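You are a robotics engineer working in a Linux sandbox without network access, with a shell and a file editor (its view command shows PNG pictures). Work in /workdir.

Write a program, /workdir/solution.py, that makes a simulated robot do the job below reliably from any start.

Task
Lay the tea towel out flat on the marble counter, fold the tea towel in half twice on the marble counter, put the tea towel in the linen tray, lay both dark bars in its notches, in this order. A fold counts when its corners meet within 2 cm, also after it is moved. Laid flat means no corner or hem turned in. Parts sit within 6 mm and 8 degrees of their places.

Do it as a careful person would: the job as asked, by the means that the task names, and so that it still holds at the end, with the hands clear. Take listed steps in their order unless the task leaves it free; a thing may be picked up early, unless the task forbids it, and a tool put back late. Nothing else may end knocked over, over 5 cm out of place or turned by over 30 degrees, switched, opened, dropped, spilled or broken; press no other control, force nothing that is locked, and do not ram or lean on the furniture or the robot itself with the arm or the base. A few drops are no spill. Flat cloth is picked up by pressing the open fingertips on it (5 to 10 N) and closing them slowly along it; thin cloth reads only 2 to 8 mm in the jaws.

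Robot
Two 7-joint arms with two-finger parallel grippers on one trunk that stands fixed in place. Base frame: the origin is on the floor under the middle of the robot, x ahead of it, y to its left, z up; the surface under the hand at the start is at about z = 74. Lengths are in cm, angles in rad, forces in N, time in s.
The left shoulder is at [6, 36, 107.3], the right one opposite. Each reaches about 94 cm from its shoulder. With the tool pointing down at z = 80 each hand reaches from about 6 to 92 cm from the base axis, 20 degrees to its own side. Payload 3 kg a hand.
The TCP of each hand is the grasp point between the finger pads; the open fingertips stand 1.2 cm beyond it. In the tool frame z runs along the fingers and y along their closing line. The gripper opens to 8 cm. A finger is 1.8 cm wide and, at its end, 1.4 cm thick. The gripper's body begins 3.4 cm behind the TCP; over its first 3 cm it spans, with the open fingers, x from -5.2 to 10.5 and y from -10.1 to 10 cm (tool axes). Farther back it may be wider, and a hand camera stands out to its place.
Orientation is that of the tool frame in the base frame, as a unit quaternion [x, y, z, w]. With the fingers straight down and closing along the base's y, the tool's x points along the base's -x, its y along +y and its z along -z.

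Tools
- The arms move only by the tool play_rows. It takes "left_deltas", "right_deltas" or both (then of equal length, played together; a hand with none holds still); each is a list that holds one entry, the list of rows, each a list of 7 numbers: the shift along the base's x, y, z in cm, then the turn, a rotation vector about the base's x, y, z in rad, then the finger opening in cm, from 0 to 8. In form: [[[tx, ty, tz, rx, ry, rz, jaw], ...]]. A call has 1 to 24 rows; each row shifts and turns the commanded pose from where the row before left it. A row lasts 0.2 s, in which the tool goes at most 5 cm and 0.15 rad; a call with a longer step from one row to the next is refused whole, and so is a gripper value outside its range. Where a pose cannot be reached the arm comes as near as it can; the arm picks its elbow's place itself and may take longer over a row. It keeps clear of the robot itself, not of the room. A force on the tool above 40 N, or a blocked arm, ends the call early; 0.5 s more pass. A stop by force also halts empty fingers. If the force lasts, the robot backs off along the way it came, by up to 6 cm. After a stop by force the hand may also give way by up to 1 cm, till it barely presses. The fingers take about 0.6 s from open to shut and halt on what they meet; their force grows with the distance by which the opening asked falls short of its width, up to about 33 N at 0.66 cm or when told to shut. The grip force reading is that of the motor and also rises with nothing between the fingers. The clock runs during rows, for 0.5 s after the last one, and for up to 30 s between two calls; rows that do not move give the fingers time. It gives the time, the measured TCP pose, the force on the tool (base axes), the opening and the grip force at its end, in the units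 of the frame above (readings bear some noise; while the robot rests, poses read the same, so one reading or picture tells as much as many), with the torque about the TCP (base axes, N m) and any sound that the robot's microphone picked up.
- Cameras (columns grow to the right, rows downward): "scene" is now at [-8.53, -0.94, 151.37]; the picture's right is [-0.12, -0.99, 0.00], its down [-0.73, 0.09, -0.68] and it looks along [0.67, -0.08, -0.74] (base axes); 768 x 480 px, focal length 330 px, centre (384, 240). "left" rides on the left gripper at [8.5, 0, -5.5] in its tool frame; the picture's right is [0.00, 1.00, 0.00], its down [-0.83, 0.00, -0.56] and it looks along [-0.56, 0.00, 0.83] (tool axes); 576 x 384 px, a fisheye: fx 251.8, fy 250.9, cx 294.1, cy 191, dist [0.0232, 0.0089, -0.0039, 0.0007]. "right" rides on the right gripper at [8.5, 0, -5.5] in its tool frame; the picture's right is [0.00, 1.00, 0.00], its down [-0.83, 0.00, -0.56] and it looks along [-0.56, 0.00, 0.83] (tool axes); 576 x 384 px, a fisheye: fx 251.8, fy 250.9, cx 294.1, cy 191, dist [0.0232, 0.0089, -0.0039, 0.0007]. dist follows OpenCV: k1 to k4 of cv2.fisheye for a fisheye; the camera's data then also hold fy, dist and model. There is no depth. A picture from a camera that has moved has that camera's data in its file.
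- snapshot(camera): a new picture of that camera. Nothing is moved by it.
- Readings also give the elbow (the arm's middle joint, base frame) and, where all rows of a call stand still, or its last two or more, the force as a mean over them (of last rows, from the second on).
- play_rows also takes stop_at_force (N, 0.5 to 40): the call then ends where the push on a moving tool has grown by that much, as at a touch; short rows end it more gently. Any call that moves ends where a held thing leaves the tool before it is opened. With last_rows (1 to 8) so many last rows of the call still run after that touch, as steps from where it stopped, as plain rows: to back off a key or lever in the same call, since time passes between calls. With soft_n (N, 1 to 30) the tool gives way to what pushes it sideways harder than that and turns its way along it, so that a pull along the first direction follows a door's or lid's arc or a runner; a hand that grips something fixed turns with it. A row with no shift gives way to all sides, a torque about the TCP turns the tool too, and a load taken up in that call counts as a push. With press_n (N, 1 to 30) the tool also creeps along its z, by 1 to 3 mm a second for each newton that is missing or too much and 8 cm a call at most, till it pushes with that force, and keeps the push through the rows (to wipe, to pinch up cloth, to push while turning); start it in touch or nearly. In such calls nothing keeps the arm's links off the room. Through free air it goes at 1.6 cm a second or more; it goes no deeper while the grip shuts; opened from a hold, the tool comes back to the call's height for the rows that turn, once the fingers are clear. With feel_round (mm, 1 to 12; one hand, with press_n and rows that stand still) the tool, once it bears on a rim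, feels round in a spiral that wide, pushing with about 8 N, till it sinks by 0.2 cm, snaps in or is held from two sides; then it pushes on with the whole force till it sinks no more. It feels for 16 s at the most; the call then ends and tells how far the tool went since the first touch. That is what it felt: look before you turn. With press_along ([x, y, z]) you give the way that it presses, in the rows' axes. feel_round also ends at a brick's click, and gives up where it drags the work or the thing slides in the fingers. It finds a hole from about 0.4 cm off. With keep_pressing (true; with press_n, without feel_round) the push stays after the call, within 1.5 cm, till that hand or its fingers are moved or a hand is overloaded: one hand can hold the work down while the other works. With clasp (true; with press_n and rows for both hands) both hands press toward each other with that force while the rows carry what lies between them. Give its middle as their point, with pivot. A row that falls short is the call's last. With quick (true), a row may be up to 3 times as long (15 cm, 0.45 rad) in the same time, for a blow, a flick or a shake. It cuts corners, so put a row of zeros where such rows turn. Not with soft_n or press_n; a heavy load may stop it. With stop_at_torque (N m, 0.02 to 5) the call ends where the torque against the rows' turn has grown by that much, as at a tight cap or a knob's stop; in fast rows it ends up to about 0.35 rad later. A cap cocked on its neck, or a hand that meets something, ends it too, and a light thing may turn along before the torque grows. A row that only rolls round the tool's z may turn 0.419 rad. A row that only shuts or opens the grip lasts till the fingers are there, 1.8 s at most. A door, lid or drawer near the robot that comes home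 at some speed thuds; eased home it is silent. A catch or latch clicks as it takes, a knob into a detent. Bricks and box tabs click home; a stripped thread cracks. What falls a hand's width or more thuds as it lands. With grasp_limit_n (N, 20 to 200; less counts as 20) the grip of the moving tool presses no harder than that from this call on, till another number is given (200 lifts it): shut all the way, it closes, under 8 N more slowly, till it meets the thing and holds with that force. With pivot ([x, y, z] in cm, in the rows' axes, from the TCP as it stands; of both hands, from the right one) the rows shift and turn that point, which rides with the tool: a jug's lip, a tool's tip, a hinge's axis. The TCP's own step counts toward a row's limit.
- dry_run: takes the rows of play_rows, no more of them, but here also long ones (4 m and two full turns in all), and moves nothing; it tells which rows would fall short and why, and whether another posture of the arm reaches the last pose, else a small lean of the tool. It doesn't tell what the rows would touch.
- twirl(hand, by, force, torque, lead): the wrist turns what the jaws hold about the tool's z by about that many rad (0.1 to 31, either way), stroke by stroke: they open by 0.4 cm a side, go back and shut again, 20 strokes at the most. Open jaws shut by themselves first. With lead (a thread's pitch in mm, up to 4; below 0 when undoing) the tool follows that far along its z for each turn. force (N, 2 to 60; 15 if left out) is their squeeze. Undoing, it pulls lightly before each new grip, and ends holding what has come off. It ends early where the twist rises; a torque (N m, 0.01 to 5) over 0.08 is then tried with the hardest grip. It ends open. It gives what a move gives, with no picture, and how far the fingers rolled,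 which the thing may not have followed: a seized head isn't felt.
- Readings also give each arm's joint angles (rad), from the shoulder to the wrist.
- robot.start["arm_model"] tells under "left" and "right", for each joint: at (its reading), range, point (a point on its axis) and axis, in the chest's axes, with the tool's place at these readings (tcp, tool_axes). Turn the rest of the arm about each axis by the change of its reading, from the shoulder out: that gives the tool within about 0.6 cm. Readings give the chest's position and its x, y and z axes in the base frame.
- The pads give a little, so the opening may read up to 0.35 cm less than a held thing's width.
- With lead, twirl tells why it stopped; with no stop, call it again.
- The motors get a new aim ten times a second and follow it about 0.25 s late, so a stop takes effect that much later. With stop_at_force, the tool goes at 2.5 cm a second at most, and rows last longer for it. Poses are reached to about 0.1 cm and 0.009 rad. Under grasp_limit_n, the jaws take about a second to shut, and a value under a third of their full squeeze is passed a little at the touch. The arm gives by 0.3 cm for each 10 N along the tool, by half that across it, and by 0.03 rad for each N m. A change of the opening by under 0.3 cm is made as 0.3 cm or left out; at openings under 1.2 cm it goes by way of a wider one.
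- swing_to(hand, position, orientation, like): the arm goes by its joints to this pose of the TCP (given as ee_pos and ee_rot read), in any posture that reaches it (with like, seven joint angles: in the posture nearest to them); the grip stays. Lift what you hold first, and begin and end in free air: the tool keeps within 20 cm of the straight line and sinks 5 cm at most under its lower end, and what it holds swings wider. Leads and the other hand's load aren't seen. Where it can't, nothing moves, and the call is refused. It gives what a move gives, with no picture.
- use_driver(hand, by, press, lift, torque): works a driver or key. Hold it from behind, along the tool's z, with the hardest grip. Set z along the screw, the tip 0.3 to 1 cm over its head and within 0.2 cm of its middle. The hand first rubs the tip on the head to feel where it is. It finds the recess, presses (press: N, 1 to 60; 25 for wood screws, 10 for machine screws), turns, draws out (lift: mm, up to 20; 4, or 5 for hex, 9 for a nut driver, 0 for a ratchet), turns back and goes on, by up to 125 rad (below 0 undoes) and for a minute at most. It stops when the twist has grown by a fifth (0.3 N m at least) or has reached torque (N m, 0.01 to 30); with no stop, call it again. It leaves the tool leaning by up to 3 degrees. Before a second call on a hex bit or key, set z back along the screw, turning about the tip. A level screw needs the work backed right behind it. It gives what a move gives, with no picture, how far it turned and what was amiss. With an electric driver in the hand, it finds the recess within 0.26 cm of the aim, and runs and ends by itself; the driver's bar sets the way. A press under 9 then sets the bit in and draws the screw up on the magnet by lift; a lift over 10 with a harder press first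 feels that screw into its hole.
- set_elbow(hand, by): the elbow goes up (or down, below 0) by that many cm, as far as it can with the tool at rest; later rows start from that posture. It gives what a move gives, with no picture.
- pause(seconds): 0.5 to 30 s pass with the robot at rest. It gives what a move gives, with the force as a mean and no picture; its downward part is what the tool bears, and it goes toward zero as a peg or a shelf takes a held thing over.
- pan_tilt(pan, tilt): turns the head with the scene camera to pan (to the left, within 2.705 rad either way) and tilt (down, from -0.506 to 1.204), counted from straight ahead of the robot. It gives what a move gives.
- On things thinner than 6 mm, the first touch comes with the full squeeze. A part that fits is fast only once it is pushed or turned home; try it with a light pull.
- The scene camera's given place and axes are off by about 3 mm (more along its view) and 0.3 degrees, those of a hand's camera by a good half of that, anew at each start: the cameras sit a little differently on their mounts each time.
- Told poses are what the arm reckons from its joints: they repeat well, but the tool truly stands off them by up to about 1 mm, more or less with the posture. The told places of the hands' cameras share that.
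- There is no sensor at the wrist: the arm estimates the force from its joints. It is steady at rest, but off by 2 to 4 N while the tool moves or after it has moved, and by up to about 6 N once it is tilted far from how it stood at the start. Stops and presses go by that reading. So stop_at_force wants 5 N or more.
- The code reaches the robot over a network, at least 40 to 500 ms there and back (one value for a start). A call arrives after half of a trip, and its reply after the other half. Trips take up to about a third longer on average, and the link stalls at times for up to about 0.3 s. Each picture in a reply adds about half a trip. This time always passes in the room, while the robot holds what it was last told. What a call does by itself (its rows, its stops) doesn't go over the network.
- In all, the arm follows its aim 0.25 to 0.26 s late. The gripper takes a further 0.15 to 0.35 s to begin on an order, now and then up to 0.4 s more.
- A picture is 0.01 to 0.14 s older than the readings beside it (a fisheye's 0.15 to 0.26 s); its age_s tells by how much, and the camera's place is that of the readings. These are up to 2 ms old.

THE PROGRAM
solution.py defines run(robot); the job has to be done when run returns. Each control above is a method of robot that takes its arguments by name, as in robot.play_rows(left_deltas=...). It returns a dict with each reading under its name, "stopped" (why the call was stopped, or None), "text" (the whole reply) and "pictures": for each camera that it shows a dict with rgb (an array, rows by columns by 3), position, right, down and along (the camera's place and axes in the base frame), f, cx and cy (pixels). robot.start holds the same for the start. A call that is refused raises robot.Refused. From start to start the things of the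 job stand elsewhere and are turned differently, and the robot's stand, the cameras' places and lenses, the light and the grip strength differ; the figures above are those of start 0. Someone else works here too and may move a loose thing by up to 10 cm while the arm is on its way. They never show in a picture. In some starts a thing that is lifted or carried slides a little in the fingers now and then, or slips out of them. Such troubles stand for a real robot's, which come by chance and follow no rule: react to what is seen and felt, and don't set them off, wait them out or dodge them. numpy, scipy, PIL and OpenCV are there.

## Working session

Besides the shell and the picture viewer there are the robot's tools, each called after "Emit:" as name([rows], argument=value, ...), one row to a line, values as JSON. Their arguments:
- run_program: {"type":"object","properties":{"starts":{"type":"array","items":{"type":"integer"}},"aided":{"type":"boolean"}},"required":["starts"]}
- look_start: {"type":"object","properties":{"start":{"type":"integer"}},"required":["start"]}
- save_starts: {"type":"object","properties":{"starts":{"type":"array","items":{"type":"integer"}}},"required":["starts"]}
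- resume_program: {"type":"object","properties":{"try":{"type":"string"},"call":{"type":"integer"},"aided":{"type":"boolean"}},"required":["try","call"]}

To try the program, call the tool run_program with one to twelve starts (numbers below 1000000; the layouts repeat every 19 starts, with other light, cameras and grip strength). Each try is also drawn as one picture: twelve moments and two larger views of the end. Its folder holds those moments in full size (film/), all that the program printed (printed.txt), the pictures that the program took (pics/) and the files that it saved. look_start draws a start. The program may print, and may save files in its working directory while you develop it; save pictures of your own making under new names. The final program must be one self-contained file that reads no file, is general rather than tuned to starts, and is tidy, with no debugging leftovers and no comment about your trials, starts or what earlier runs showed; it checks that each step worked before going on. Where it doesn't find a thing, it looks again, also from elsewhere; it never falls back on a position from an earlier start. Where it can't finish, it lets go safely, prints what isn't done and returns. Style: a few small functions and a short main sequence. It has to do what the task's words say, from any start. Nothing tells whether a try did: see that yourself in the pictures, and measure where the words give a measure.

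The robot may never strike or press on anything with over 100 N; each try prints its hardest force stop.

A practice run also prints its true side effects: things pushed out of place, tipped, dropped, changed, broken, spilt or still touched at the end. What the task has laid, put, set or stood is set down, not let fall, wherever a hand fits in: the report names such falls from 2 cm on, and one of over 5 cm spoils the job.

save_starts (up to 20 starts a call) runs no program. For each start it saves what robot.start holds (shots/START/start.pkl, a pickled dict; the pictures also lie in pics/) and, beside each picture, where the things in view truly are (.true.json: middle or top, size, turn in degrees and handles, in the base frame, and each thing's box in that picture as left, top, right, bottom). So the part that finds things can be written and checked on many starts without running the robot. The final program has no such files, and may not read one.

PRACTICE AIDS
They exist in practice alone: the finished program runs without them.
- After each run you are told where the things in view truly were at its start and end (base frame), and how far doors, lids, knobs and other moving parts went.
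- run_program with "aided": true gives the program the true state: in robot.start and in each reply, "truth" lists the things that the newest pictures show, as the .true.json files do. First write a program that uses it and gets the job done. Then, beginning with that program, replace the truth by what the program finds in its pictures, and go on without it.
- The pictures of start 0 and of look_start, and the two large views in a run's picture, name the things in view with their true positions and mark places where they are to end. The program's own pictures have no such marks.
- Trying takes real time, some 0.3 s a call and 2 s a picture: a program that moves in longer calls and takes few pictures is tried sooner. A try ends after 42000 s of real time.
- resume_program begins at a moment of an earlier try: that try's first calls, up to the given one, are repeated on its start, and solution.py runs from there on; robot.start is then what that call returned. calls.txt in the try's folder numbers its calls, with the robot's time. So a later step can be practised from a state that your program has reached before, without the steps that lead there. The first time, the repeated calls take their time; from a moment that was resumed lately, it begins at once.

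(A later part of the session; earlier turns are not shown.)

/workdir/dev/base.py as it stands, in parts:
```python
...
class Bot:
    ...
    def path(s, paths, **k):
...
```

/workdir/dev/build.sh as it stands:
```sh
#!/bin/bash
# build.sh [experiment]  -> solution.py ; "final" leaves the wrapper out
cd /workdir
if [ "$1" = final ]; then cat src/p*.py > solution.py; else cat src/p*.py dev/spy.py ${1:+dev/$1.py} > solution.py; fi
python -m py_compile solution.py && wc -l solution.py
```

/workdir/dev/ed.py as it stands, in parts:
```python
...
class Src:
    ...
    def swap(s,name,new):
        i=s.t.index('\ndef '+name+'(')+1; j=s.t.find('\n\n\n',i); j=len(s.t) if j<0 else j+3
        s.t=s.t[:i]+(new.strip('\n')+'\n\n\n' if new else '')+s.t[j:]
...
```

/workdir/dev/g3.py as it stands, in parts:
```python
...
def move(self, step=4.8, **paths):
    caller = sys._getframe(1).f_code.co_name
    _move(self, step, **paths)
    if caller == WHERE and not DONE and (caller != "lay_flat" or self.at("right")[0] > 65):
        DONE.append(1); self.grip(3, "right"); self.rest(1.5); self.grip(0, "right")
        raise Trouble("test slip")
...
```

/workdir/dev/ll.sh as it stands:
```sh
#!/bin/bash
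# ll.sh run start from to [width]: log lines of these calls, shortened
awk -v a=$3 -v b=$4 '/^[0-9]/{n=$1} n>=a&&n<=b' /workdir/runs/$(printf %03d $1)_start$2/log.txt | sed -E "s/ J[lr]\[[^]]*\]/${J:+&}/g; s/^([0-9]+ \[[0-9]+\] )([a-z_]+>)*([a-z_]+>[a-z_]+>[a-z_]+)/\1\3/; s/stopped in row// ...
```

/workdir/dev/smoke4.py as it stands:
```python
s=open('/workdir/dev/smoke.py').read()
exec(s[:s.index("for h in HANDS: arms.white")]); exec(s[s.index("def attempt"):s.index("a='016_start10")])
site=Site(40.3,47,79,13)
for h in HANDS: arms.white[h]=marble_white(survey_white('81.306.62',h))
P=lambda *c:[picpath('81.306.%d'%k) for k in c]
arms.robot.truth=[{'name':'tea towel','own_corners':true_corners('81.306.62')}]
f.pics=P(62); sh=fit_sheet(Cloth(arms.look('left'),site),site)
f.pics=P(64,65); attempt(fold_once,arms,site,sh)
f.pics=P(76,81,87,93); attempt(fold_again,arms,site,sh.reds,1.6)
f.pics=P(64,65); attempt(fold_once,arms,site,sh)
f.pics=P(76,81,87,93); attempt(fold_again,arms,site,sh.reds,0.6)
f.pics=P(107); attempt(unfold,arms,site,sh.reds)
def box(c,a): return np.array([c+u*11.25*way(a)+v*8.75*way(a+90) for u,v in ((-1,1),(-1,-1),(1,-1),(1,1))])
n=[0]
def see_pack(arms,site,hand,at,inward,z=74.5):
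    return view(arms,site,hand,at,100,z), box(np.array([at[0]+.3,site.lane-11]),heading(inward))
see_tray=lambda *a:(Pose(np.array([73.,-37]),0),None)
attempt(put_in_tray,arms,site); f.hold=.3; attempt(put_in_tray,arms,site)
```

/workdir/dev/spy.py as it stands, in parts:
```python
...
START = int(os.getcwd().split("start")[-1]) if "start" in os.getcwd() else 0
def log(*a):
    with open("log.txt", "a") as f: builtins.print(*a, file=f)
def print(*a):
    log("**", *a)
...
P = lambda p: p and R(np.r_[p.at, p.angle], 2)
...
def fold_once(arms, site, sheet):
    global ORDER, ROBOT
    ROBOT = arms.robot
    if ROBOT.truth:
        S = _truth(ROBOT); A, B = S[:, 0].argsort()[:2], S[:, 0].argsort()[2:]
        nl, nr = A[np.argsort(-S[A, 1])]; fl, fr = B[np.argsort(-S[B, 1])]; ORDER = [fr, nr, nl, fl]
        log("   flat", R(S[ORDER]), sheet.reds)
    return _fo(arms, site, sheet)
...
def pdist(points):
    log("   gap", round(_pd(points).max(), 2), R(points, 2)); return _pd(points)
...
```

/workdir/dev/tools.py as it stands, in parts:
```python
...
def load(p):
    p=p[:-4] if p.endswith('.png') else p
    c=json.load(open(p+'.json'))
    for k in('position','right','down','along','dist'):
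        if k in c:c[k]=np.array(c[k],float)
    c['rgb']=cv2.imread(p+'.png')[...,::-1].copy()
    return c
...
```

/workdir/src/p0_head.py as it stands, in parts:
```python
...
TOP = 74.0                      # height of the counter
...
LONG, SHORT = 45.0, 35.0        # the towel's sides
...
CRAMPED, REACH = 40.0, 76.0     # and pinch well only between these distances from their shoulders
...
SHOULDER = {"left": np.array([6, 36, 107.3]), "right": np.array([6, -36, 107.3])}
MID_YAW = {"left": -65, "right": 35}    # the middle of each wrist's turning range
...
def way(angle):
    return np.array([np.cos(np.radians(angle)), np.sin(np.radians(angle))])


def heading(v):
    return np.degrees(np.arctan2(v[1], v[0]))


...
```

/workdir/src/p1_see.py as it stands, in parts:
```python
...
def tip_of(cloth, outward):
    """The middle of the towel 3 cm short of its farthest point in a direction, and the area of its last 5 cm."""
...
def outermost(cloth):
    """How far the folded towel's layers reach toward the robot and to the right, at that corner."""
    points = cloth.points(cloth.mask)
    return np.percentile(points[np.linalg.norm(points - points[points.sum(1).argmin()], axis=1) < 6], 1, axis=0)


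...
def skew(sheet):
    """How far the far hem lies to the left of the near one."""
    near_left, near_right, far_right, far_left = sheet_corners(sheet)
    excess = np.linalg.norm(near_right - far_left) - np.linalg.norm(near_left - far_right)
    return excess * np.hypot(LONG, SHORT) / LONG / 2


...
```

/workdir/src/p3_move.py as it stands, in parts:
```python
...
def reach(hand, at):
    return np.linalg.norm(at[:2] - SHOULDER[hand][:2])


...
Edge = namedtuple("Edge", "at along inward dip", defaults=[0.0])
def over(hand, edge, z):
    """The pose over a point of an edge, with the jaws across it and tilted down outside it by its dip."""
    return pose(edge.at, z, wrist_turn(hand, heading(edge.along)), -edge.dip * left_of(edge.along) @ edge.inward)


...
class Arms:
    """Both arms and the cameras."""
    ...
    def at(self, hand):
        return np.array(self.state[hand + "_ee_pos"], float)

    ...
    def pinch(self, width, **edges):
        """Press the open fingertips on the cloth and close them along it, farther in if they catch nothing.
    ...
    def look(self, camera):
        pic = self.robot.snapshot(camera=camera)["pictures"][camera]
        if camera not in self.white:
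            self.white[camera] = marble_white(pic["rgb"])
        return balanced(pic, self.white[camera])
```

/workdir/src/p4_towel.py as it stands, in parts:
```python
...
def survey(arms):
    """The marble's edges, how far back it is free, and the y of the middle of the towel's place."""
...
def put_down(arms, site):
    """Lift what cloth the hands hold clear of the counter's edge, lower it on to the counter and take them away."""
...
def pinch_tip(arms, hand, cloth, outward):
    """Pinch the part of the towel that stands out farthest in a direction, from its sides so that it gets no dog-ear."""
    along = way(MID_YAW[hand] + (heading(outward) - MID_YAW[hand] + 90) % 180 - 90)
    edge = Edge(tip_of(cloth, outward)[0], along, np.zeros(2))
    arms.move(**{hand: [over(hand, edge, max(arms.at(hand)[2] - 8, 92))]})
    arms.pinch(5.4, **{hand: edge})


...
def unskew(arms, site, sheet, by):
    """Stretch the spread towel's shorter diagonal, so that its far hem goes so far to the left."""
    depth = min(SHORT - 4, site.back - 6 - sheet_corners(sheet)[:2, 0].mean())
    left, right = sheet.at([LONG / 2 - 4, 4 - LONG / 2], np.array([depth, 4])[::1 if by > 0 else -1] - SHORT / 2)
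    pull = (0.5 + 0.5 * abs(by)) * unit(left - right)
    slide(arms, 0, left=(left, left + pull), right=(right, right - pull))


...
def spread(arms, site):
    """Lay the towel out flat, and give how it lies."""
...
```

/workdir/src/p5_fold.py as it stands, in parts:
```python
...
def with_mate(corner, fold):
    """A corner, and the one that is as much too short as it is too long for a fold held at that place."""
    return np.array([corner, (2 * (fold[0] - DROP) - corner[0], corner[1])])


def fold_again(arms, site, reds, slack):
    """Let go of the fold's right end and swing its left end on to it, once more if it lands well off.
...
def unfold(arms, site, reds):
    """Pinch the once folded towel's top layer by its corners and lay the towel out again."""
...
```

```bash
cd /workdir && dev/ll.sh 88 509 49 84 230
```

```text
49 [98] spread>spread_by_corner><genexpr>>pinch>grip>shift L[62.4,30.4,75.4] F[-1,0,11] o0.19
      T [[78.4,52.9,74.1],[68.6,14.1,74.2],[78.4,-0.3,74.1],[61.6,31.3,74.8]] 0.46 77.0
50 [104] trail>move>move L[63.1,-14.8,135.5] F[-2,2,-2] o0.16 R[60.2,-23.1,103.9] F[0,1,-2] o1.47
      T [[78.4,-21.5,104.7],[56.9,-13.2,91.7],[62.1,-9.5,95.9],[63.5,-14.0,134.7]] 0.1 136.0
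51 [106] pinch_tail>trail>rest
      T [[73.5,-11.0,102.8],[58.5,-13.8,90.9],[62.9,-11.0,95.8],[63.5,-14.0,134.6]] 0.1 136.0
52 [111] trail>move>move L[63.3,39.1,101.1] F[-2,0,1] o0.15
      T [[59.9,37.7,75.3],[68.9,13.5,74.1],[64.9,24.2,74.4],[63.3,40.3,100.5]] 0.28 101.1
53 [113] view>move>move R[61.3,-3.0,102.0] F[0,-1,-1] o1.47
      T [[59.9,37.7,75.3],[68.9,13.5,74.1],[64.9,24.2,74.4],[63.3,40.3,100.4]] 0.28 101.0
54 [0] view>see_cloth>look right
55 [117] pinch_tip>move>move R[66.7,16.6,94.0] F[0,0,0] o1.47
      T [[59.9,37.7,75.3],[68.9,13.5,74.1],[64.9,24.2,74.4],[63.3,40.3,100.5]] 0.28 101.0
56 [119] touch_down>move>move R[66.6,16.8,80.5] F[-2,1,-2] o5.37
      T [[59.9,37.7,75.3],[68.9,13.5,74.1],[64.9,24.2,74.4],[63.3,40.3,100.4]] 0.28 101.0
57 [121] pinch>touch_down>feel R[66.6,16.7,76.2] F[0,0,1] o5.37
      T [[59.9,37.7,75.3],[68.9,13.5,74.1],[64.9,24.2,74.4],[63.3,40.3,100.5]] 0.28 101.0
58 [124] pinch_tip>pinch>press R[66.8,17.0,75.6] F[-3,1,9] o1.44
      T [[59.8,37.7,75.3],[71.3,14.3,74.1],[65.7,24.5,74.5],[63.3,40.3,100.5]] 0.27 101.0
59 [126] pinch>grip>shift R[66.8,17.0,75.5] F[-2,0,7] o0.0
      T [[59.8,37.7,75.3],[72.0,14.4,74.1],[66.2,24.5,74.5],[63.3,40.3,100.5]] 0.28 101.0
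60 [127] touch_down>move>move R[66.6,16.6,79.9] F[1,2,-2] o5.42
      T [[59.8,37.7,75.3],[72.1,14.4,74.1],[66.2,24.4,74.5],[63.3,40.3,100.4]] 0.28 101.0
61 [129] pinch>touch_down>feel R[66.6,16.7,76.2] F[2,2,-3] o5.42
62 [134] pinch_tip>pinch>press R[66.6,16.9,75.5] F[-7,-1,10] o1.48
      T [[59.8,37.6,75.3],[73.8,15.4,74.1],[66.9,24.7,74.6],[63.3,40.3,100.5]] 0.27 101.0
63 [135] pinch>grip>shift R[66.4,16.9,75.4] F[-10,-1,10] o0.0
      T [[59.8,37.6,75.3],[74.6,15.9,74.1],[67.3,24.8,74.6],[63.3,40.3,100.5]] 0.27 101.0
64 [136] touch_down>move>move R[66.8,16.6,80.1] F[-1,2,0] o5.39
      T [[59.8,37.6,75.3],[74.7,15.8,74.1],[67.2,24.7,74.7],[63.3,40.3,100.4]] 0.27 101.0
65 [138] pinch>touch_down>feel R[66.6,16.7,76.3] F[-1,1,-3] o5.39
66 [141] pinch_tip>pinch>press R[66.6,17.0,75.5] F[-9,-1,9] o1.48
      T [[59.8,37.6,75.3],[74.6,15.8,74.1],[67.3,24.8,74.6],[63.3,40.3,100.5]] 0.27 101.0
67 [142] pinch>grip>shift R[66.5,17.0,75.4] F[-10,-2,8] o0.0
      T [[59.8,37.6,75.3],[74.8,16.0,74.1],[67.3,24.8,74.7],[63.3,40.3,100.5]] 0.27 101.0
68 [146] view>move>move R[61.4,-3.0,101.5] F[-1,1,-2] o1.5
      T [[59.8,37.6,75.3],[74.9,16.0,74.1],[67.3,24.7,74.7],[63.3,40.3,100.4]] 0.27 101.0
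69 [0] view>see_cloth>look right
70 [150] pinch_tip>move>move R[71.3,19.1,93.6] F[-1,0,-1] o1.5
71 [151] touch_down>move>move R[71.3,19.1,80.5] F[0,-1,-3] o5.4
72 [154] pinch>touch_down>feel R[71.4,19.0,77.0] F[-1,0,0] o5.4 STOP  9 (right hand): the force on the tool changed by as muc
73 [157] pinch_tip>pinch>press R[71.9,19.5,76.2] F[-2,-1,7] o1.35
      T [[59.7,37.5,75.3],[77.5,17.3,74.1],[68.6,24.7,74.6],[63.3,40.3,100.5]] 0.28 101.0
74 [158] pinch>grip>shift R[72.0,19.5,76.0] F[-1,-2,4] o0.0
      T [[59.6,37.4,75.3],[78.3,17.5,74.1],[69.2,24.5,74.5],[63.3,40.3,100.5]] 0.28 101.0
75 [159] touch_down>move>move R[71.2,19.0,80.2] F[0,0,-2] o5.42
      T [[59.6,37.4,75.3],[78.2,17.3,74.1],[69.1,24.5,74.6],[63.3,40.3,100.4]] 0.28 101.0
76 [162] pinch>touch_down>feel R[71.4,19.1,77.0] F[-1,0,1] o5.42 STOP  9 (right hand): the force on the tool changed by as muc
      T [[59.6,37.4,75.3],[78.2,17.3,74.1],[69.2,24.5,74.6],[63.3,40.3,100.5]] 0.28 101.0
77 [165] pinch_tip>pinch>press R[71.9,19.5,76.2] F[-1,-1,10] o1.42
      T [[59.4,37.3,75.3],[80.5,18.9,74.1],[70.5,24.8,74.5],[63.3,40.3,100.5]] 0.28 101.0
78 [166] pinch>grip>shift R[71.9,19.5,76.0] F[-2,2,6] o0.0
      T [[59.4,37.2,75.3],[81.4,19.4,74.1],[71.1,24.6,74.6],[63.3,40.3,100.5]] 0.29 101.0
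79 [168] touch_down>move>move R[71.3,19.0,80.2] F[0,-2,-3] o5.43
      T [[59.4,37.2,75.3],[81.3,19.3,74.1],[71.1,24.6,74.4],[63.3,40.3,100.4]] 0.29 101.0
80 [171] pinch>touch_down>feel R[71.4,19.1,77.1] F[0,1,-1] o5.42 STOP  9 (right hand): the force on the tool changed by as muc
      T [[59.4,37.2,75.3],[81.3,19.3,74.1],[71.1,24.7,74.4],[63.3,40.3,100.4]] 0.29 101.0
81 [174] pinch_tip>pinch>press R[71.9,19.5,76.3] F[-2,-1,6] o1.43
      T [[59.4,37.1,75.3],[81.6,19.2,74.1],[72.1,25.2,75.8],[63.3,40.3,100.5]] 0.29 101.0
82 [175] pinch>grip>shift R[72.0,19.5,76.1] F[-2,-2,6] o0.19
      T [[59.3,37.1,75.3],[81.6,18.8,74.1],[72.5,25.0,76.5],[63.3,40.3,100.5]] 0.29 101.0
83 [176] rise>move>move R[71.8,19.5,81.6] F[0,-1,-4] o0.19
      T [[59.3,37.1,75.3],[78.5,17.0,74.1],[71.3,25.1,80.4],[63.3,40.3,100.4]] 0.28 101.0
84 [180] lay_diagonal>move>move L[47.2,39.5,106.0] F[0,0,-2] o0.15 R[47.4,10.5,105.8] F[-2,2,-2] o0.19
      T [[47.6,35.8,71.4],[45.0,6.3,96.0],[41.4,6.9,81.9],[47.3,40.6,105.4]] 0.18 106.0
```

```bash
cd /workdir && cat > dev/gapq.py <<'E'
import sys,glob,numpy as np
from scipy.spatial.distance import pdist
np.set_printoptions(precision=1,suppress=True,linewidth=200,formatter={'float':lambda v:'%+.2f'%v})
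rows=[]
for run in sys.argv[1:]:
  for d in sorted(glob.glob(f'runs/{int(run):03d}_start*')):
    for l in open(d+'/log.txt'):
        w=l.split()
        if l.startswith('   flat'): reds=''.join(w[2:]); k=0
        if l.startswith('   peek swing'): S=np.array(eval(w[2])); hand=np.array(eval(w[3]))
        if l.startswith('   gap') and len(w)>2:
            G=np.array(eval(w[2]))
            if len(G)==5: rows.append([d[5:],reds,k,S,G,float(w[1]),None,hand]); k+=1
        if l.startswith('   peek tray') and rows and rows[-1][0]==d[5:]: rows[-1][6]=np.array(eval(w[2]))
import pickle; pickle.dump(rows,open('v/gaps.pkl','wb'))
S=np.array([r[3] for r in rows]);G=np.array([r[4] for r in rows])
print(len(rows))
def st(n,v): print(n,np.median(v,0),'mad',1.48*np.median(abs(v-np.median(v,0)),0),'sd',v.std(0))
st('lower-min(fr,nr)',G[:,0]-S[:,:2,:2].min(1)); st('lowmate-max',G[:,1]-S[:,:2,:2].max(1)); st('lower mean - fr',G[:,:2].mean(1)-S[:,0,:2])
st('upper-fl',G[:,2]-S[:,3,:2]); st('upmate-nl',G[:,3]-S[:,2,:2]); st('outer-min',G[:,4]-S[:,:,:2].min(1))
for r in rows: print(r[0],r[1],r[2],'gap %.2f true xy %.1f 3d %.1f'%(r[5],pdist(r[3][:,:2]).max(),pdist(r[3]).max()),'tray %.1f %.1f'%(pdist(r[6][:,:2]).max(),pdist(r[6]).max()) if r[6] is not None else '            ','up-fl',r[4][2]-r[3][3,:2],'z %.1f'%(r[3][3,2]-74),'mate-nl',r[4][3]-r[3][2,:2],'fl-hand',(r[3][3]-r[7])[:2])
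E
python dev/gapq.py 82 83 84 86 88
```

```text
73
lower-min(fr,nr) [-0.10 +0.35] mad [+0.30 +0.22] sd [+0.37 +0.31]
lowmate-max [-0.14 +0.10] mad [+0.58 +0.22] sd [+0.56 +0.35]
lower mean - fr [-0.10 +0.15] mad [+0.21 +0.30] sd [+0.36 +0.35]
upper-fl [-0.08 -0.06] mad [+0.28 +0.31] sd [+0.29 +0.36]
upmate-nl [-0.49 +0.63] mad [+0.84 +1.05] sd [+0.80 +1.11]
outer-min [+0.05 +0.05] mad [+0.22 +0.30] sd [+0.25 +0.25]
082_start323 (1,0) 0 gap 1.77 true xy 1.3 3d 1.8              up-fl [+0.55 +0.43] z 1.8 mate-nl [-1.37 +1.43] fl-hand [-16.10 -2.70]
082_start324 (1,0) 0 gap 0.76 true xy 0.8 3d 1.4 tray 0.8 1.6 up-fl [+0.14 -0.42] z 1.5 mate-nl [+0.14 +0.38] fl-hand [-16.30 -2.00]
082_start326 (1,0) 0 gap 0.94 true xy 0.6 3d 1.7 tray 1.0 1.9 up-fl [+0.16 +0.27] z 1.7 mate-nl [-0.02 +0.67] fl-hand [-16.20 -1.90]
082_start328 (1,0) 0 gap 0.73 true xy 1.3 3d 1.3 tray 1.1 1.4 up-fl [+0.01 -0.08] z 1.1 mate-nl [-0.49 +1.12] fl-hand [-16.20 -2.80]
082_start330 (1,1) 0 gap 1.13 true xy 2.6 3d 2.6 tray 2.2 2.2 up-fl [+0.04 -0.20] z 1.6 mate-nl [+0.06 -1.80] fl-hand [-16.30 -2.20]
082_start332 (1,1) 0 gap 3.24 true xy 3.3 3d 3.4              up-fl [+0.92 -0.01] z 0.2 mate-nl [-0.54 +0.49] fl-hand [-17.80 -2.30]
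082_start334 (1,0) 0 gap 1.01 true xy 0.6 3d 1.1 tray 0.8 1.3 up-fl [-0.29 +0.00] z 1.0 mate-nl [+0.71 -0.10] fl-hand [-16.40 -2.10]
082_start336 (1,0) 0 gap 1.17 true xy 0.9 3d 1.8 tray 1.2 1.8 up-fl [+0.21 +0.10] z 1.7 mate-nl [-0.55 +0.80] fl-hand [-16.00 -1.80]
082_start338 (1,1) 0 gap 1.14 true xy 2.4 3d 2.5 tray 1.9 1.9 up-fl [+0.03 +0.14] z 1.4 mate-nl [-0.41 -1.86] fl-hand [-16.10 -2.40]
082_start339 (1,0) 0 gap 1.94 true xy 2.3 3d 2.3              up-fl [+0.18 -0.27] z 1.4 mate-nl [-1.18 +1.83] fl-hand [-16.20 -1.60]
082_start339 (1,0) 0 gap 1.00 true xy 1.1 3d 1.4 tray 1.0 1.3 up-fl [+0.09 -0.30] z 1.2 mate-nl [+0.05 +0.00] fl-hand [-16.40 -1.90]
082_start341 (1,0) 0 gap 1.83 true xy 1.8 3d 2.2              up-fl [+0.45 +0.33] z 1.8 mate-nl [-1.41 +1.93] fl-hand [-16.20 -2.20]
082_start341 (1,1) 0 gap 1.49 true xy 1.6 3d 1.6 tray 1.4 1.5 up-fl [+0.18 +0.52] z 1.5 mate-nl [+0.00 -0.08] fl-hand [-16.40 -2.30]
083_start342 (1,0) 0 gap 1.73 true xy 1.9 3d 2.3 tray 2.0 2.3 up-fl [+0.32 -0.05] z 1.6 mate-nl [-1.48 +1.45] fl-hand [-16.20 -2.70]
083_start343 (1,0) 0 gap 0.55 true xy 0.8 3d 1.6 tray 0.7 1.6 up-fl [-0.08 +0.05] z 1.7 mate-nl [+0.06 +0.85] fl-hand [-16.20 -1.80]
083_start344 (1,1) 0 gap 1.49 true xy 0.8 3d 1.4 tray 0.4 1.1 up-fl [-0.60 -0.35] z 1.2 mate-nl [+0.80 -0.65] fl-hand [-16.30 -2.20]
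083_start345 (1,1) 0 gap 1.22 true xy 2.4 3d 2.5 tray 2.3 2.3 up-fl [-0.47 -0.57] z 0.8 mate-nl [+0.53 -2.17] fl-hand [-16.30 -3.30]
083_start346 (1,0) 0 gap 1.32 true xy 1.6 3d 1.7 tray 1.6 1.6 up-fl [+0.06 -0.44] z 0.8 mate-nl [-0.24 +0.86] fl-hand [-16.60 -2.20]
083_start347 (1,0) 0 gap 0.71 true xy 0.9 3d 1.1 tray 0.7 1.2 up-fl [-0.08 -0.41] z 0.9 mate-nl [+0.06 +0.19] fl-hand [-16.10 -2.40]
083_start348 (1,0) 0 gap 1.09 true xy 1.0 3d 1.5 tray 0.8 1.5 up-fl [+0.16 +0.23] z 1.5 mate-nl [-0.52 +1.13] fl-hand [-16.10 -2.20]
083_start351 (1,1) 0 gap 0.94 true xy 0.9 3d 2.1 tray 0.6 1.4 up-fl [-0.45 -0.11] z 2.1 mate-nl [-0.15 -1.01] fl-hand [-16.00 -2.30]
083_start354 (1,0) 0 gap 1.76 true xy 1.8 3d 2.2 tray 2.1 2.2 up-fl [-0.02 -0.14] z 1.5 mate-nl [-0.86 +1.36] fl-hand [-16.20 -1.50]
083_start357 (1,0) 0 gap 1.18 true xy 1.8 3d 1.8 tray 1.7 1.9 up-fl [-0.13 -0.85] z 0.7 mate-nl [-0.95 +0.45] fl-hand [-16.30 -2.70]
083_start359 (1,0) 0 gap 1.31 true xy 1.3 3d 1.3 tray 1.0 1.1 up-fl [-0.23 -0.54] z 0.8 mate-nl [+0.33 +0.46] fl-hand [-16.40 -2.30]
084_start361 (1,0) 0 gap 1.91 true xy 1.8 3d 1.8              up-fl [-0.52 -0.76] z 1.3 mate-nl [-0.50 +0.04] fl-hand [-15.70 -2.80]
084_start361 (1,0) 1 gap 1.13 true xy 0.9 3d 1.5 tray 1.2 1.6 up-fl [+0.00 -0.36] z 1.5 mate-nl [-0.64 +0.54] fl-hand [-15.90 -2.90]
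084_start362 (1,1) 0 gap 1.00 true xy 1.6 3d 1.9 tray 1.5 1.8 up-fl [+0.04 +0.11] z 1.6 mate-nl [+0.18 -0.49] fl-hand [-16.30 -2.30]
084_start364 (1,0) 0 gap 1.74 true xy 1.5 3d 1.7              up-fl [+0.54 +0.64] z 1.7 mate-nl [-1.46 +1.94] fl-hand [-16.10 -1.70]
084_start364 (1,0) 0 gap 1.21 true xy 1.4 3d 1.4 tray 1.4 1.4 up-fl [+0.18 +0.05] z 1.0 mate-nl [-0.52 +1.15] fl-hand [-16.40 -2.00]
084_start366 (1,0) 0 gap 1.25 true xy 1.2 3d 1.2 tray 1.1 1.2 up-fl [-0.27 -0.47] z 0.9 mate-nl [+0.01 +0.23] fl-hand [-16.10 -2.30]
084_start367 (1,0) 0 gap 2.24 true xy 1.7 3d 2.7              up-fl [-0.27 +0.80] z 2.5 mate-nl [-0.91 +2.50] fl-hand [-15.50 -1.30]
084_start367 (1,0) 1 gap 2.45 true xy 2.1 3d 3.0              up-fl [-0.22 +0.75] z 2.5 mate-nl [-0.64 +2.85] fl-hand [-15.70 -1.00]
084_start367 (1,0) 0 gap 1.53 true xy 1.1 3d 2.1 tray 1.1 1.9 up-fl [+0.00 +0.84] z 2.2 mate-nl [+0.18 +1.54] fl-hand [-16.10 -1.50]
084_start370 (1,0) 0 gap 1.07 true xy 1.0 3d 1.1 tray 0.9 1.2 up-fl [-0.35 -0.44] z 0.9 mate-nl [+0.61 +0.46] fl-hand [-16.40 -2.10]
084_start371 (1,1) 0 gap 0.83 true xy 0.7 3d 1.4 tray 0.7 1.2 up-fl [-0.25 -0.09] z 1.5 mate-nl [+0.59 -0.69] fl-hand [-16.40 -2.20]
084_start374 (1,1) 0 gap 0.99 true xy 1.2 3d 1.7 tray 1.2 1.5 up-fl [-0.15 -0.38] z 1.3 mate-nl [-1.13 -0.58] fl-hand [-15.90 -3.10]
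084_start375 (1,0) 0 gap 1.39 true xy 0.9 3d 1.8 tray 1.1 1.7 up-fl [+0.43 +0.14] z 1.6 mate-nl [-0.11 +0.74] fl-hand [-16.30 -1.70]
084_start376 (1,0) 0 gap 1.30 true xy 1.4 3d 1.6 tray 0.9 1.1 up-fl [-0.30 -0.65] z 1.0 mate-nl [+0.08 +0.25] fl-hand [-16.10 -2.10]
084_start393 (1,0) 0 gap 1.73 true xy 1.7 3d 1.7              up-fl [-0.13 -0.31] z 1.2 mate-nl [-0.89 +0.49] fl-hand [-15.80 -3.00]
084_start393 (1,0) 1 gap 1.11 true xy 1.5 3d 1.7 tray 1.4 1.7 up-fl [+0.34 +0.15] z 1.3 mate-nl [-1.34 +1.35] fl-hand [-16.10 -3.00]
086_start400 (1,0) 0 gap 0.35 true xy 0.8 3d 2.0 tray 1.1 2.2 up-fl [-0.14 +0.03] z 2.0 mate-nl [+0.16 +0.73] fl-hand [-16.10 -1.80]
086_start406 (1,1) 0 gap 0.69 true xy 1.9 3d 2.1 tray 2.1 2.6 up-fl [-0.15 +0.42] z 1.9 mate-nl [-0.59 -0.98] fl-hand [-16.20 -2.10]
086_start408 (1,0) 0 gap 1.12 true xy 1.2 3d 1.5 tray 1.1 1.6 up-fl [-0.67 -0.57] z 1.3 mate-nl [+0.25 +0.63] fl-hand [-16.10 -1.80]
086_start412 (1,0) 0 gap 1.20 true xy 1.2 3d 1.3 tray 1.3 1.4 up-fl [-0.24 -0.24] z 0.9 mate-nl [-0.52 +0.96] fl-hand [-16.00 -2.40]
086_start419 (1,0) 0 gap 0.98 true xy 1.0 3d 1.8 tray 0.9 1.2 up-fl [+0.17 +0.04] z 1.8 mate-nl [-0.31 +0.94] fl-hand [-16.20 -2.00]
086_start425 (1,0) 0 gap 1.10 true xy 1.5 3d 1.9 tray 1.3 2.0 up-fl [-0.07 -0.07] z 1.5 mate-nl [-0.53 +1.33] fl-hand [-16.20 -1.80]
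086_start427 (1,0) 0 gap 0.36 true xy 0.7 3d 1.7 tray 0.5 1.2 up-fl [-0.17 -0.06] z 1.7 mate-nl [-0.13 +0.24] fl-hand [-16.10 -2.40]
086_start438 (1,0) 0 gap 1.10 true xy 1.4 3d 1.6 tray 1.4 1.5 up-fl [+0.38 -0.20] z 1.0 mate-nl [-0.70 +1.00] fl-hand [-16.40 -2.30]
086_start444 (1,0) 0 gap 0.56 true xy 0.5 3d 1.1 tray 0.7 1.4 up-fl [+0.05 -0.26] z 1.1 mate-nl [+0.25 +0.24] fl-hand [-16.30 -1.60]
086_start446 (1,1) 0 gap 1.30 true xy 0.8 3d 1.6 tray 4.7 5.2 up-fl [-0.39 +0.25] z 1.6 mate-nl [+0.51 -0.45] fl-hand [-16.50 -2.60]
086_start446 (1,1) 0 gap 1.50 true xy 1.0 3d 1.6 tray 0.5 1.6 up-fl [-0.44 +0.08] z 1.3 mate-nl [+0.86 -0.92] fl-hand [-16.50 -2.90]
086_start482 (1,0) 0 gap 1.77 true xy 1.7 3d 1.7              up-fl [-0.28 -0.28] z 1.2 mate-nl [+0.06 +1.02] fl-hand [-16.40 -2.10]
086_start482 (0,0) 0 gap 0.78 true xy 0.8 3d 2.4 tray 0.6 2.3 up-fl [-0.08 +0.67] z 2.4 mate-nl [-0.42 -0.03] fl-hand [-16.20 -2.40]
088_start494 (1,0) 0 gap 1.83 true xy 2.2 3d 2.2              up-fl [+0.03 +0.02] z 1.2 mate-nl [-1.79 +1.62] fl-hand [-15.80 -2.20]
088_start494 (1,0) 0 gap 0.91 true xy 0.9 3d 0.9 tray 0.9 1.0 up-fl [-0.09 -0.04] z 0.6 mate-nl [+0.19 +0.36] fl-hand [-16.30 -2.60]
088_start501 (0,1) 0 gap 3.21 true xy 3.2 3d 3.2              up-fl [-0.32 -0.06] z 0.4 mate-nl [-1.96 +1.04] fl-hand [-15.90 -3.10]
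088_start501 (0,1) 1 gap 2.30 true xy 2.8 3d 2.8              up-fl [-0.12 +0.39] z 0.9 mate-nl [-2.34 +2.19] fl-hand [-15.80 -3.10]
088_start501 (0,1) 0 gap 3.16 true xy 3.8 3d 3.8              up-fl [-0.28 -0.20] z 0.3 mate-nl [-1.78 +1.50] fl-hand [-16.20 -2.80]
088_start501 (0,1) 1 gap 2.18 true xy 3.1 3d 3.1              up-fl [-0.22 +0.01] z 0.6 mate-nl [-1.86 +2.31] fl-hand [-16.20 -2.60]
088_start501 (0,1) 0 gap 2.94 true xy 3.9 3d 3.9              up-fl [-0.37 -0.25] z 0.2 mate-nl [-1.89 +1.35] fl-hand [-16.20 -2.80]
088_start501 (0,1) 1 gap 2.02 true xy 2.8 3d 2.9              up-fl [-0.12 +0.17] z 0.6 mate-nl [-2.24 +1.97] fl-hand [-16.10 -2.70]
088_start502 (1,0) 0 gap 1.47 true xy 0.8 3d 1.3 tray 0.6 1.2 up-fl [-0.06 +0.11] z 1.3 mate-nl [+0.58 +0.51] fl-hand [-16.40 -2.10]
088_start503 (1,0) 0 gap 0.69 true xy 0.6 3d 1.1 tray 0.8 1.3 up-fl [-0.27 -0.68] z 1.0 mate-nl [+0.41 -0.38] fl-hand [-16.30 -1.90]
088_start505 (1,1) 0 gap 0.55 true xy 0.7 3d 1.6 tray 0.9 1.4 up-fl [+0.07 +0.23] z 1.7 mate-nl [-0.33 -0.37] fl-hand [-16.20 -2.70]
088_start507 (1,0) 0 gap 1.98 true xy 2.1 3d 2.1              up-fl [-0.24 -0.39] z 1.2 mate-nl [-1.02 +0.41] fl-hand [-15.70 -2.80]
088_start507 (1,0) 1 gap 1.09 true xy 1.4 3d 1.5 tray 1.5 1.6 up-fl [+0.07 -0.08] z 1.3 mate-nl [-1.29 +0.92] fl-hand [-15.90 -3.20]
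088_start509 (1,1) 0 gap 1.96 true xy 1.8 3d 2.0              up-fl [-0.44 -0.06] z 0.9 mate-nl [-1.62 -0.66] fl-hand [-16.00 -3.10]
088_start509 (1,1) 1 gap 0.77 true xy 3.3 3d 3.3 tray 3.3 3.3 up-fl [+0.20 -0.07] z 1.2 mate-nl [-1.62 -2.97] fl-hand [-16.10 -3.00]
088_start510 (1,0) 0 gap 1.23 true xy 1.6 3d 1.8 tray 1.4 1.7 up-fl [-0.46 +0.06] z 0.9 mate-nl [-0.38 +1.36] fl-hand [-16.20 -2.20]
088_start514 (1,0) 0 gap 1.82 true xy 2.8 3d 2.8              up-fl [+0.17 -0.29] z 1.2 mate-nl [-1.49 +1.41] fl-hand [-16.30 -1.90]
088_start514 (0,0) 0 gap 1.16 true xy 3.3 3d 3.3 tray 3.1 3.1 up-fl [-0.20 -0.44] z 1.0 mate-nl [+0.76 -1.84] fl-hand [-16.50 -2.60]
088_start520 (1,0) 0 gap 1.48 true xy 1.0 3d 1.7 tray 1.1 1.5 up-fl [+0.15 -0.27] z 1.6 mate-nl [-0.99 +0.73] fl-hand [-15.90 -1.50]
088_start539 (1,0) 0 gap 1.19 true xy 1.3 3d 1.4 tray 1.3 1.4 up-fl [+0.12 +0.15] z 1.2 mate-nl [-0.80 +1.35] fl-hand [-16.10 -2.00]
```

```bash
cd /workdir && cat > dev/gapq2.py <<'E'
import pickle,numpy as np
from scipy.spatial.distance import pdist
rows=pickle.load(open('v/gaps.pkl','rb'))
D=np.array([[0,0,0],[0,.1,0],[.3,.4,.1],[.5,.4,0]])
def est(r,du,do,move=(0,0)):
    G=r[4].copy(); G[2:4]+=du; G[4]+=do
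    return pdist(G).max()
for du,do in (((0,0),(0,0)),((.2,.2),(.2,.2)),((.4,.4),(.3,.3)),((.4,.3),(.2,.2)),((.3,.4),(.1,.2)),((.3,.3),(0,0)),((.5,.5),(.1,.1)),((.3,.1),(.2,0))):
    E=[];T=[];T3=[]
    for r in rows:
        if r[1] in('(1,1)','(0,0)'): continue
        E.append(est(r,du,do)); P=r[3]+D
        if r[6] is not None and pdist(r[6]).max()<4: P=r[6]
        T.append(pdist(P[:,:2]).max()); T3.append(pdist(P).max())
    E,T,T3=map(np.array,(E,T,T3))
    print(du,do,'bias %.2f sd %.2f corr %.2f corr3 %.2f'%((E-T).mean(),(E-T).std(),np.corrcoef(E,T)[0,1],np.corrcoef(E,T3)[0,1]),[ (s,int(((E<s)&(T3>=1.95)).sum()),int(((E>=s)&(T3<1.95)).sum())) for s in (1.4,1.5,1.6,1.7,1.8)],len(E),(T3>=1.95).sum())
E
python dev/gapq2.py
```

```text
(0, 0) (0, 0) bias -0.08 sd 0.38 corr 0.87 corr3 0.81 [(1.4, 2, 9), (1.5, 2, 7), (1.6, 2, 6), (1.7, 2, 6), (1.8, 4, 2)] 55 16
(0.2, 0.2) (0.2, 0.2) bias -0.14 sd 0.40 corr 0.86 corr3 0.84 [(1.4, 2, 8), (1.5, 2, 7), (1.6, 3, 4), (1.7, 4, 3), (1.8, 6, 0)] 55 16
(0.4, 0.4) (0.3, 0.3) bias -0.08 sd 0.42 corr 0.84 corr3 0.86 [(1.4, 2, 9), (1.5, 2, 8), (1.6, 4, 4), (1.7, 5, 2), (1.8, 5, 0)] 55 16
(0.4, 0.3) (0.2, 0.2) bias -0.07 sd 0.40 corr 0.86 corr3 0.85 [(1.4, 2, 9), (1.5, 2, 8), (1.6, 2, 5), (1.7, 4, 2), (1.8, 5, 1)] 55 16
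(0.3, 0.4) (0.1, 0.2) bias -0.04 sd 0.41 corr 0.85 corr3 0.86 [(1.4, 2, 10), (1.5, 2, 9), (1.6, 3, 5), (1.7, 3, 4), (1.8, 5, 1)] 55 16
(0.3, 0.3) (0, 0) bias 0.08 sd 0.40 corr 0.86 corr3 0.85 [(1.4, 1, 15), (1.5, 2, 10), (1.6, 2, 8), (1.7, 2, 7), (1.8, 3, 5)] 55 16
(0.5, 0.5) (0.1, 0.1) bias 0.15 sd 0.43 corr 0.84 corr3 0.86 [(1.4, 1, 18), (1.5, 1, 15), (1.6, 2, 12), (1.7, 3, 6), (1.8, 3, 5)] 55 16
(0.3, 0.1) (0.2, 0) bias -0.03 sd 0.38 corr 0.87 corr3 0.83 [(1.4, 2, 9), (1.5, 2, 8), (1.6, 2, 7), (1.7, 2, 6), (1.8, 3, 3)] 55 16
```

```bash
cd /workdir && cp -r src old/src_088 && python - <<'E'
import sys; sys.path.insert(0,'dev'); from ed import Src
with Src('p0_head') as s:
    s.sub('SKEW = 1.9                      # of the spread towel, with which its layers come out even\n',
          'SKEW = (1.9, 0.4)               # of the spread towel, with which its layers come out even, for either face up\n'
          'CREEP = 0.35                    # how far the upper layers creep inward when the folded towel is carried\n')
with Src('p1_see') as s:
    s.sub('''def unevenness(''','''def lacking_skew(sheet):
    """How much farther left the far hem belongs; the weave leans one way, and the stripes tell which face is up."""
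    return SKEW[sheet.reds[0] == sheet.reds[1]] - skew(sheet)


def unevenness(''')
with Src('p4_towel') as s:
    s.sub('abs(skew(sheet) - SKEW) > 0.5','abs(lacking_skew(sheet)) > 0.5')
    s.sub('unskew(arms, site, sheet, SKEW - skew(sheet))','unskew(arms, site, sheet, lacking_skew(sheet))')
    s.swap('pinch_tip','''def pinch_tip(arms, hand, cloth, outward):
    """Pinch the part of the towel that stands out farthest in a direction, from its sides so that it gets no dog-ear.

    Far from the shoulder, where the hand leans outward, the jaws close across the arm so that both fingers touch.
    """
    tip = tip_of(cloth, outward)[0]
    along = heading(outward if reach(hand, tip) < REACH + 2 else tip - SHOULDER[hand][:2])
    edge = Edge(tip, way(MID_YAW[hand] + (along - MID_YAW[hand] + 90) % 180 - 90), np.zeros(2))
    arms.move(**{hand: [over(hand, edge, max(arms.at(hand)[2] - 8, 92))]})
    arms.pinch(5.4, **{hand: edge})
''')
with Src('p5_fold') as s:
    s.sub('np.array([0, 4]) + 0.1 * side - 0.1','np.array([0, 4]) + 0.22 * side + 0.06')
    s.sub('np.array([0.25, -0.65])','np.array([0.1, -0.9])')
    s.sub('with_mate(top.at(LONG / 2, SHORT / 2) - 0.35, arms.at("left"))','with_mate(top.at(LONG / 2, SHORT / 2), arms.at("left") + CREEP)')
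    s.sub('outermost(cloth) + 0.1]','outermost(cloth) + CREEP]')
    s.sub('1.5 + 0.08 * done','1.58 + 0.06 * done')
E
cat > dev/g4.py <<'E'
SKEW = (1.9, (-0.5, 0.5)[START in (344, 351, 371, 446, 509, 309)])
ROUNDS = 9
_sc2 = see_corners
def see_corners(arms, site, z):
    if z < TOP + .5:
        arms.look("left"); arms.look("scene")
    return _sc2(arms, site, z)
def trial(robot):
    arms = Arms(robot)
    site = survey(arms)
    for cycle in range(2):
        try:
            sheet = spread(arms, site)
            fold_once(arms, site, sheet)
            fold_again(arms, site, sheet.reds, 9 if cycle else 0)
            if not cycle:
                unfold(arms, site, sheet.reds)
        except Trouble as trouble:
            print("Not done:", trouble)
            put_down(arms, site)
E
dev/build.sh g4; python dev/smoke4.py 2>&1 | tail -5
```

```text
1510 solution.py
fold_once ok None
fold_again ok False
unfold ok None
put_in_tray ok None
put_in_tray Trouble the grip misses the corners
```

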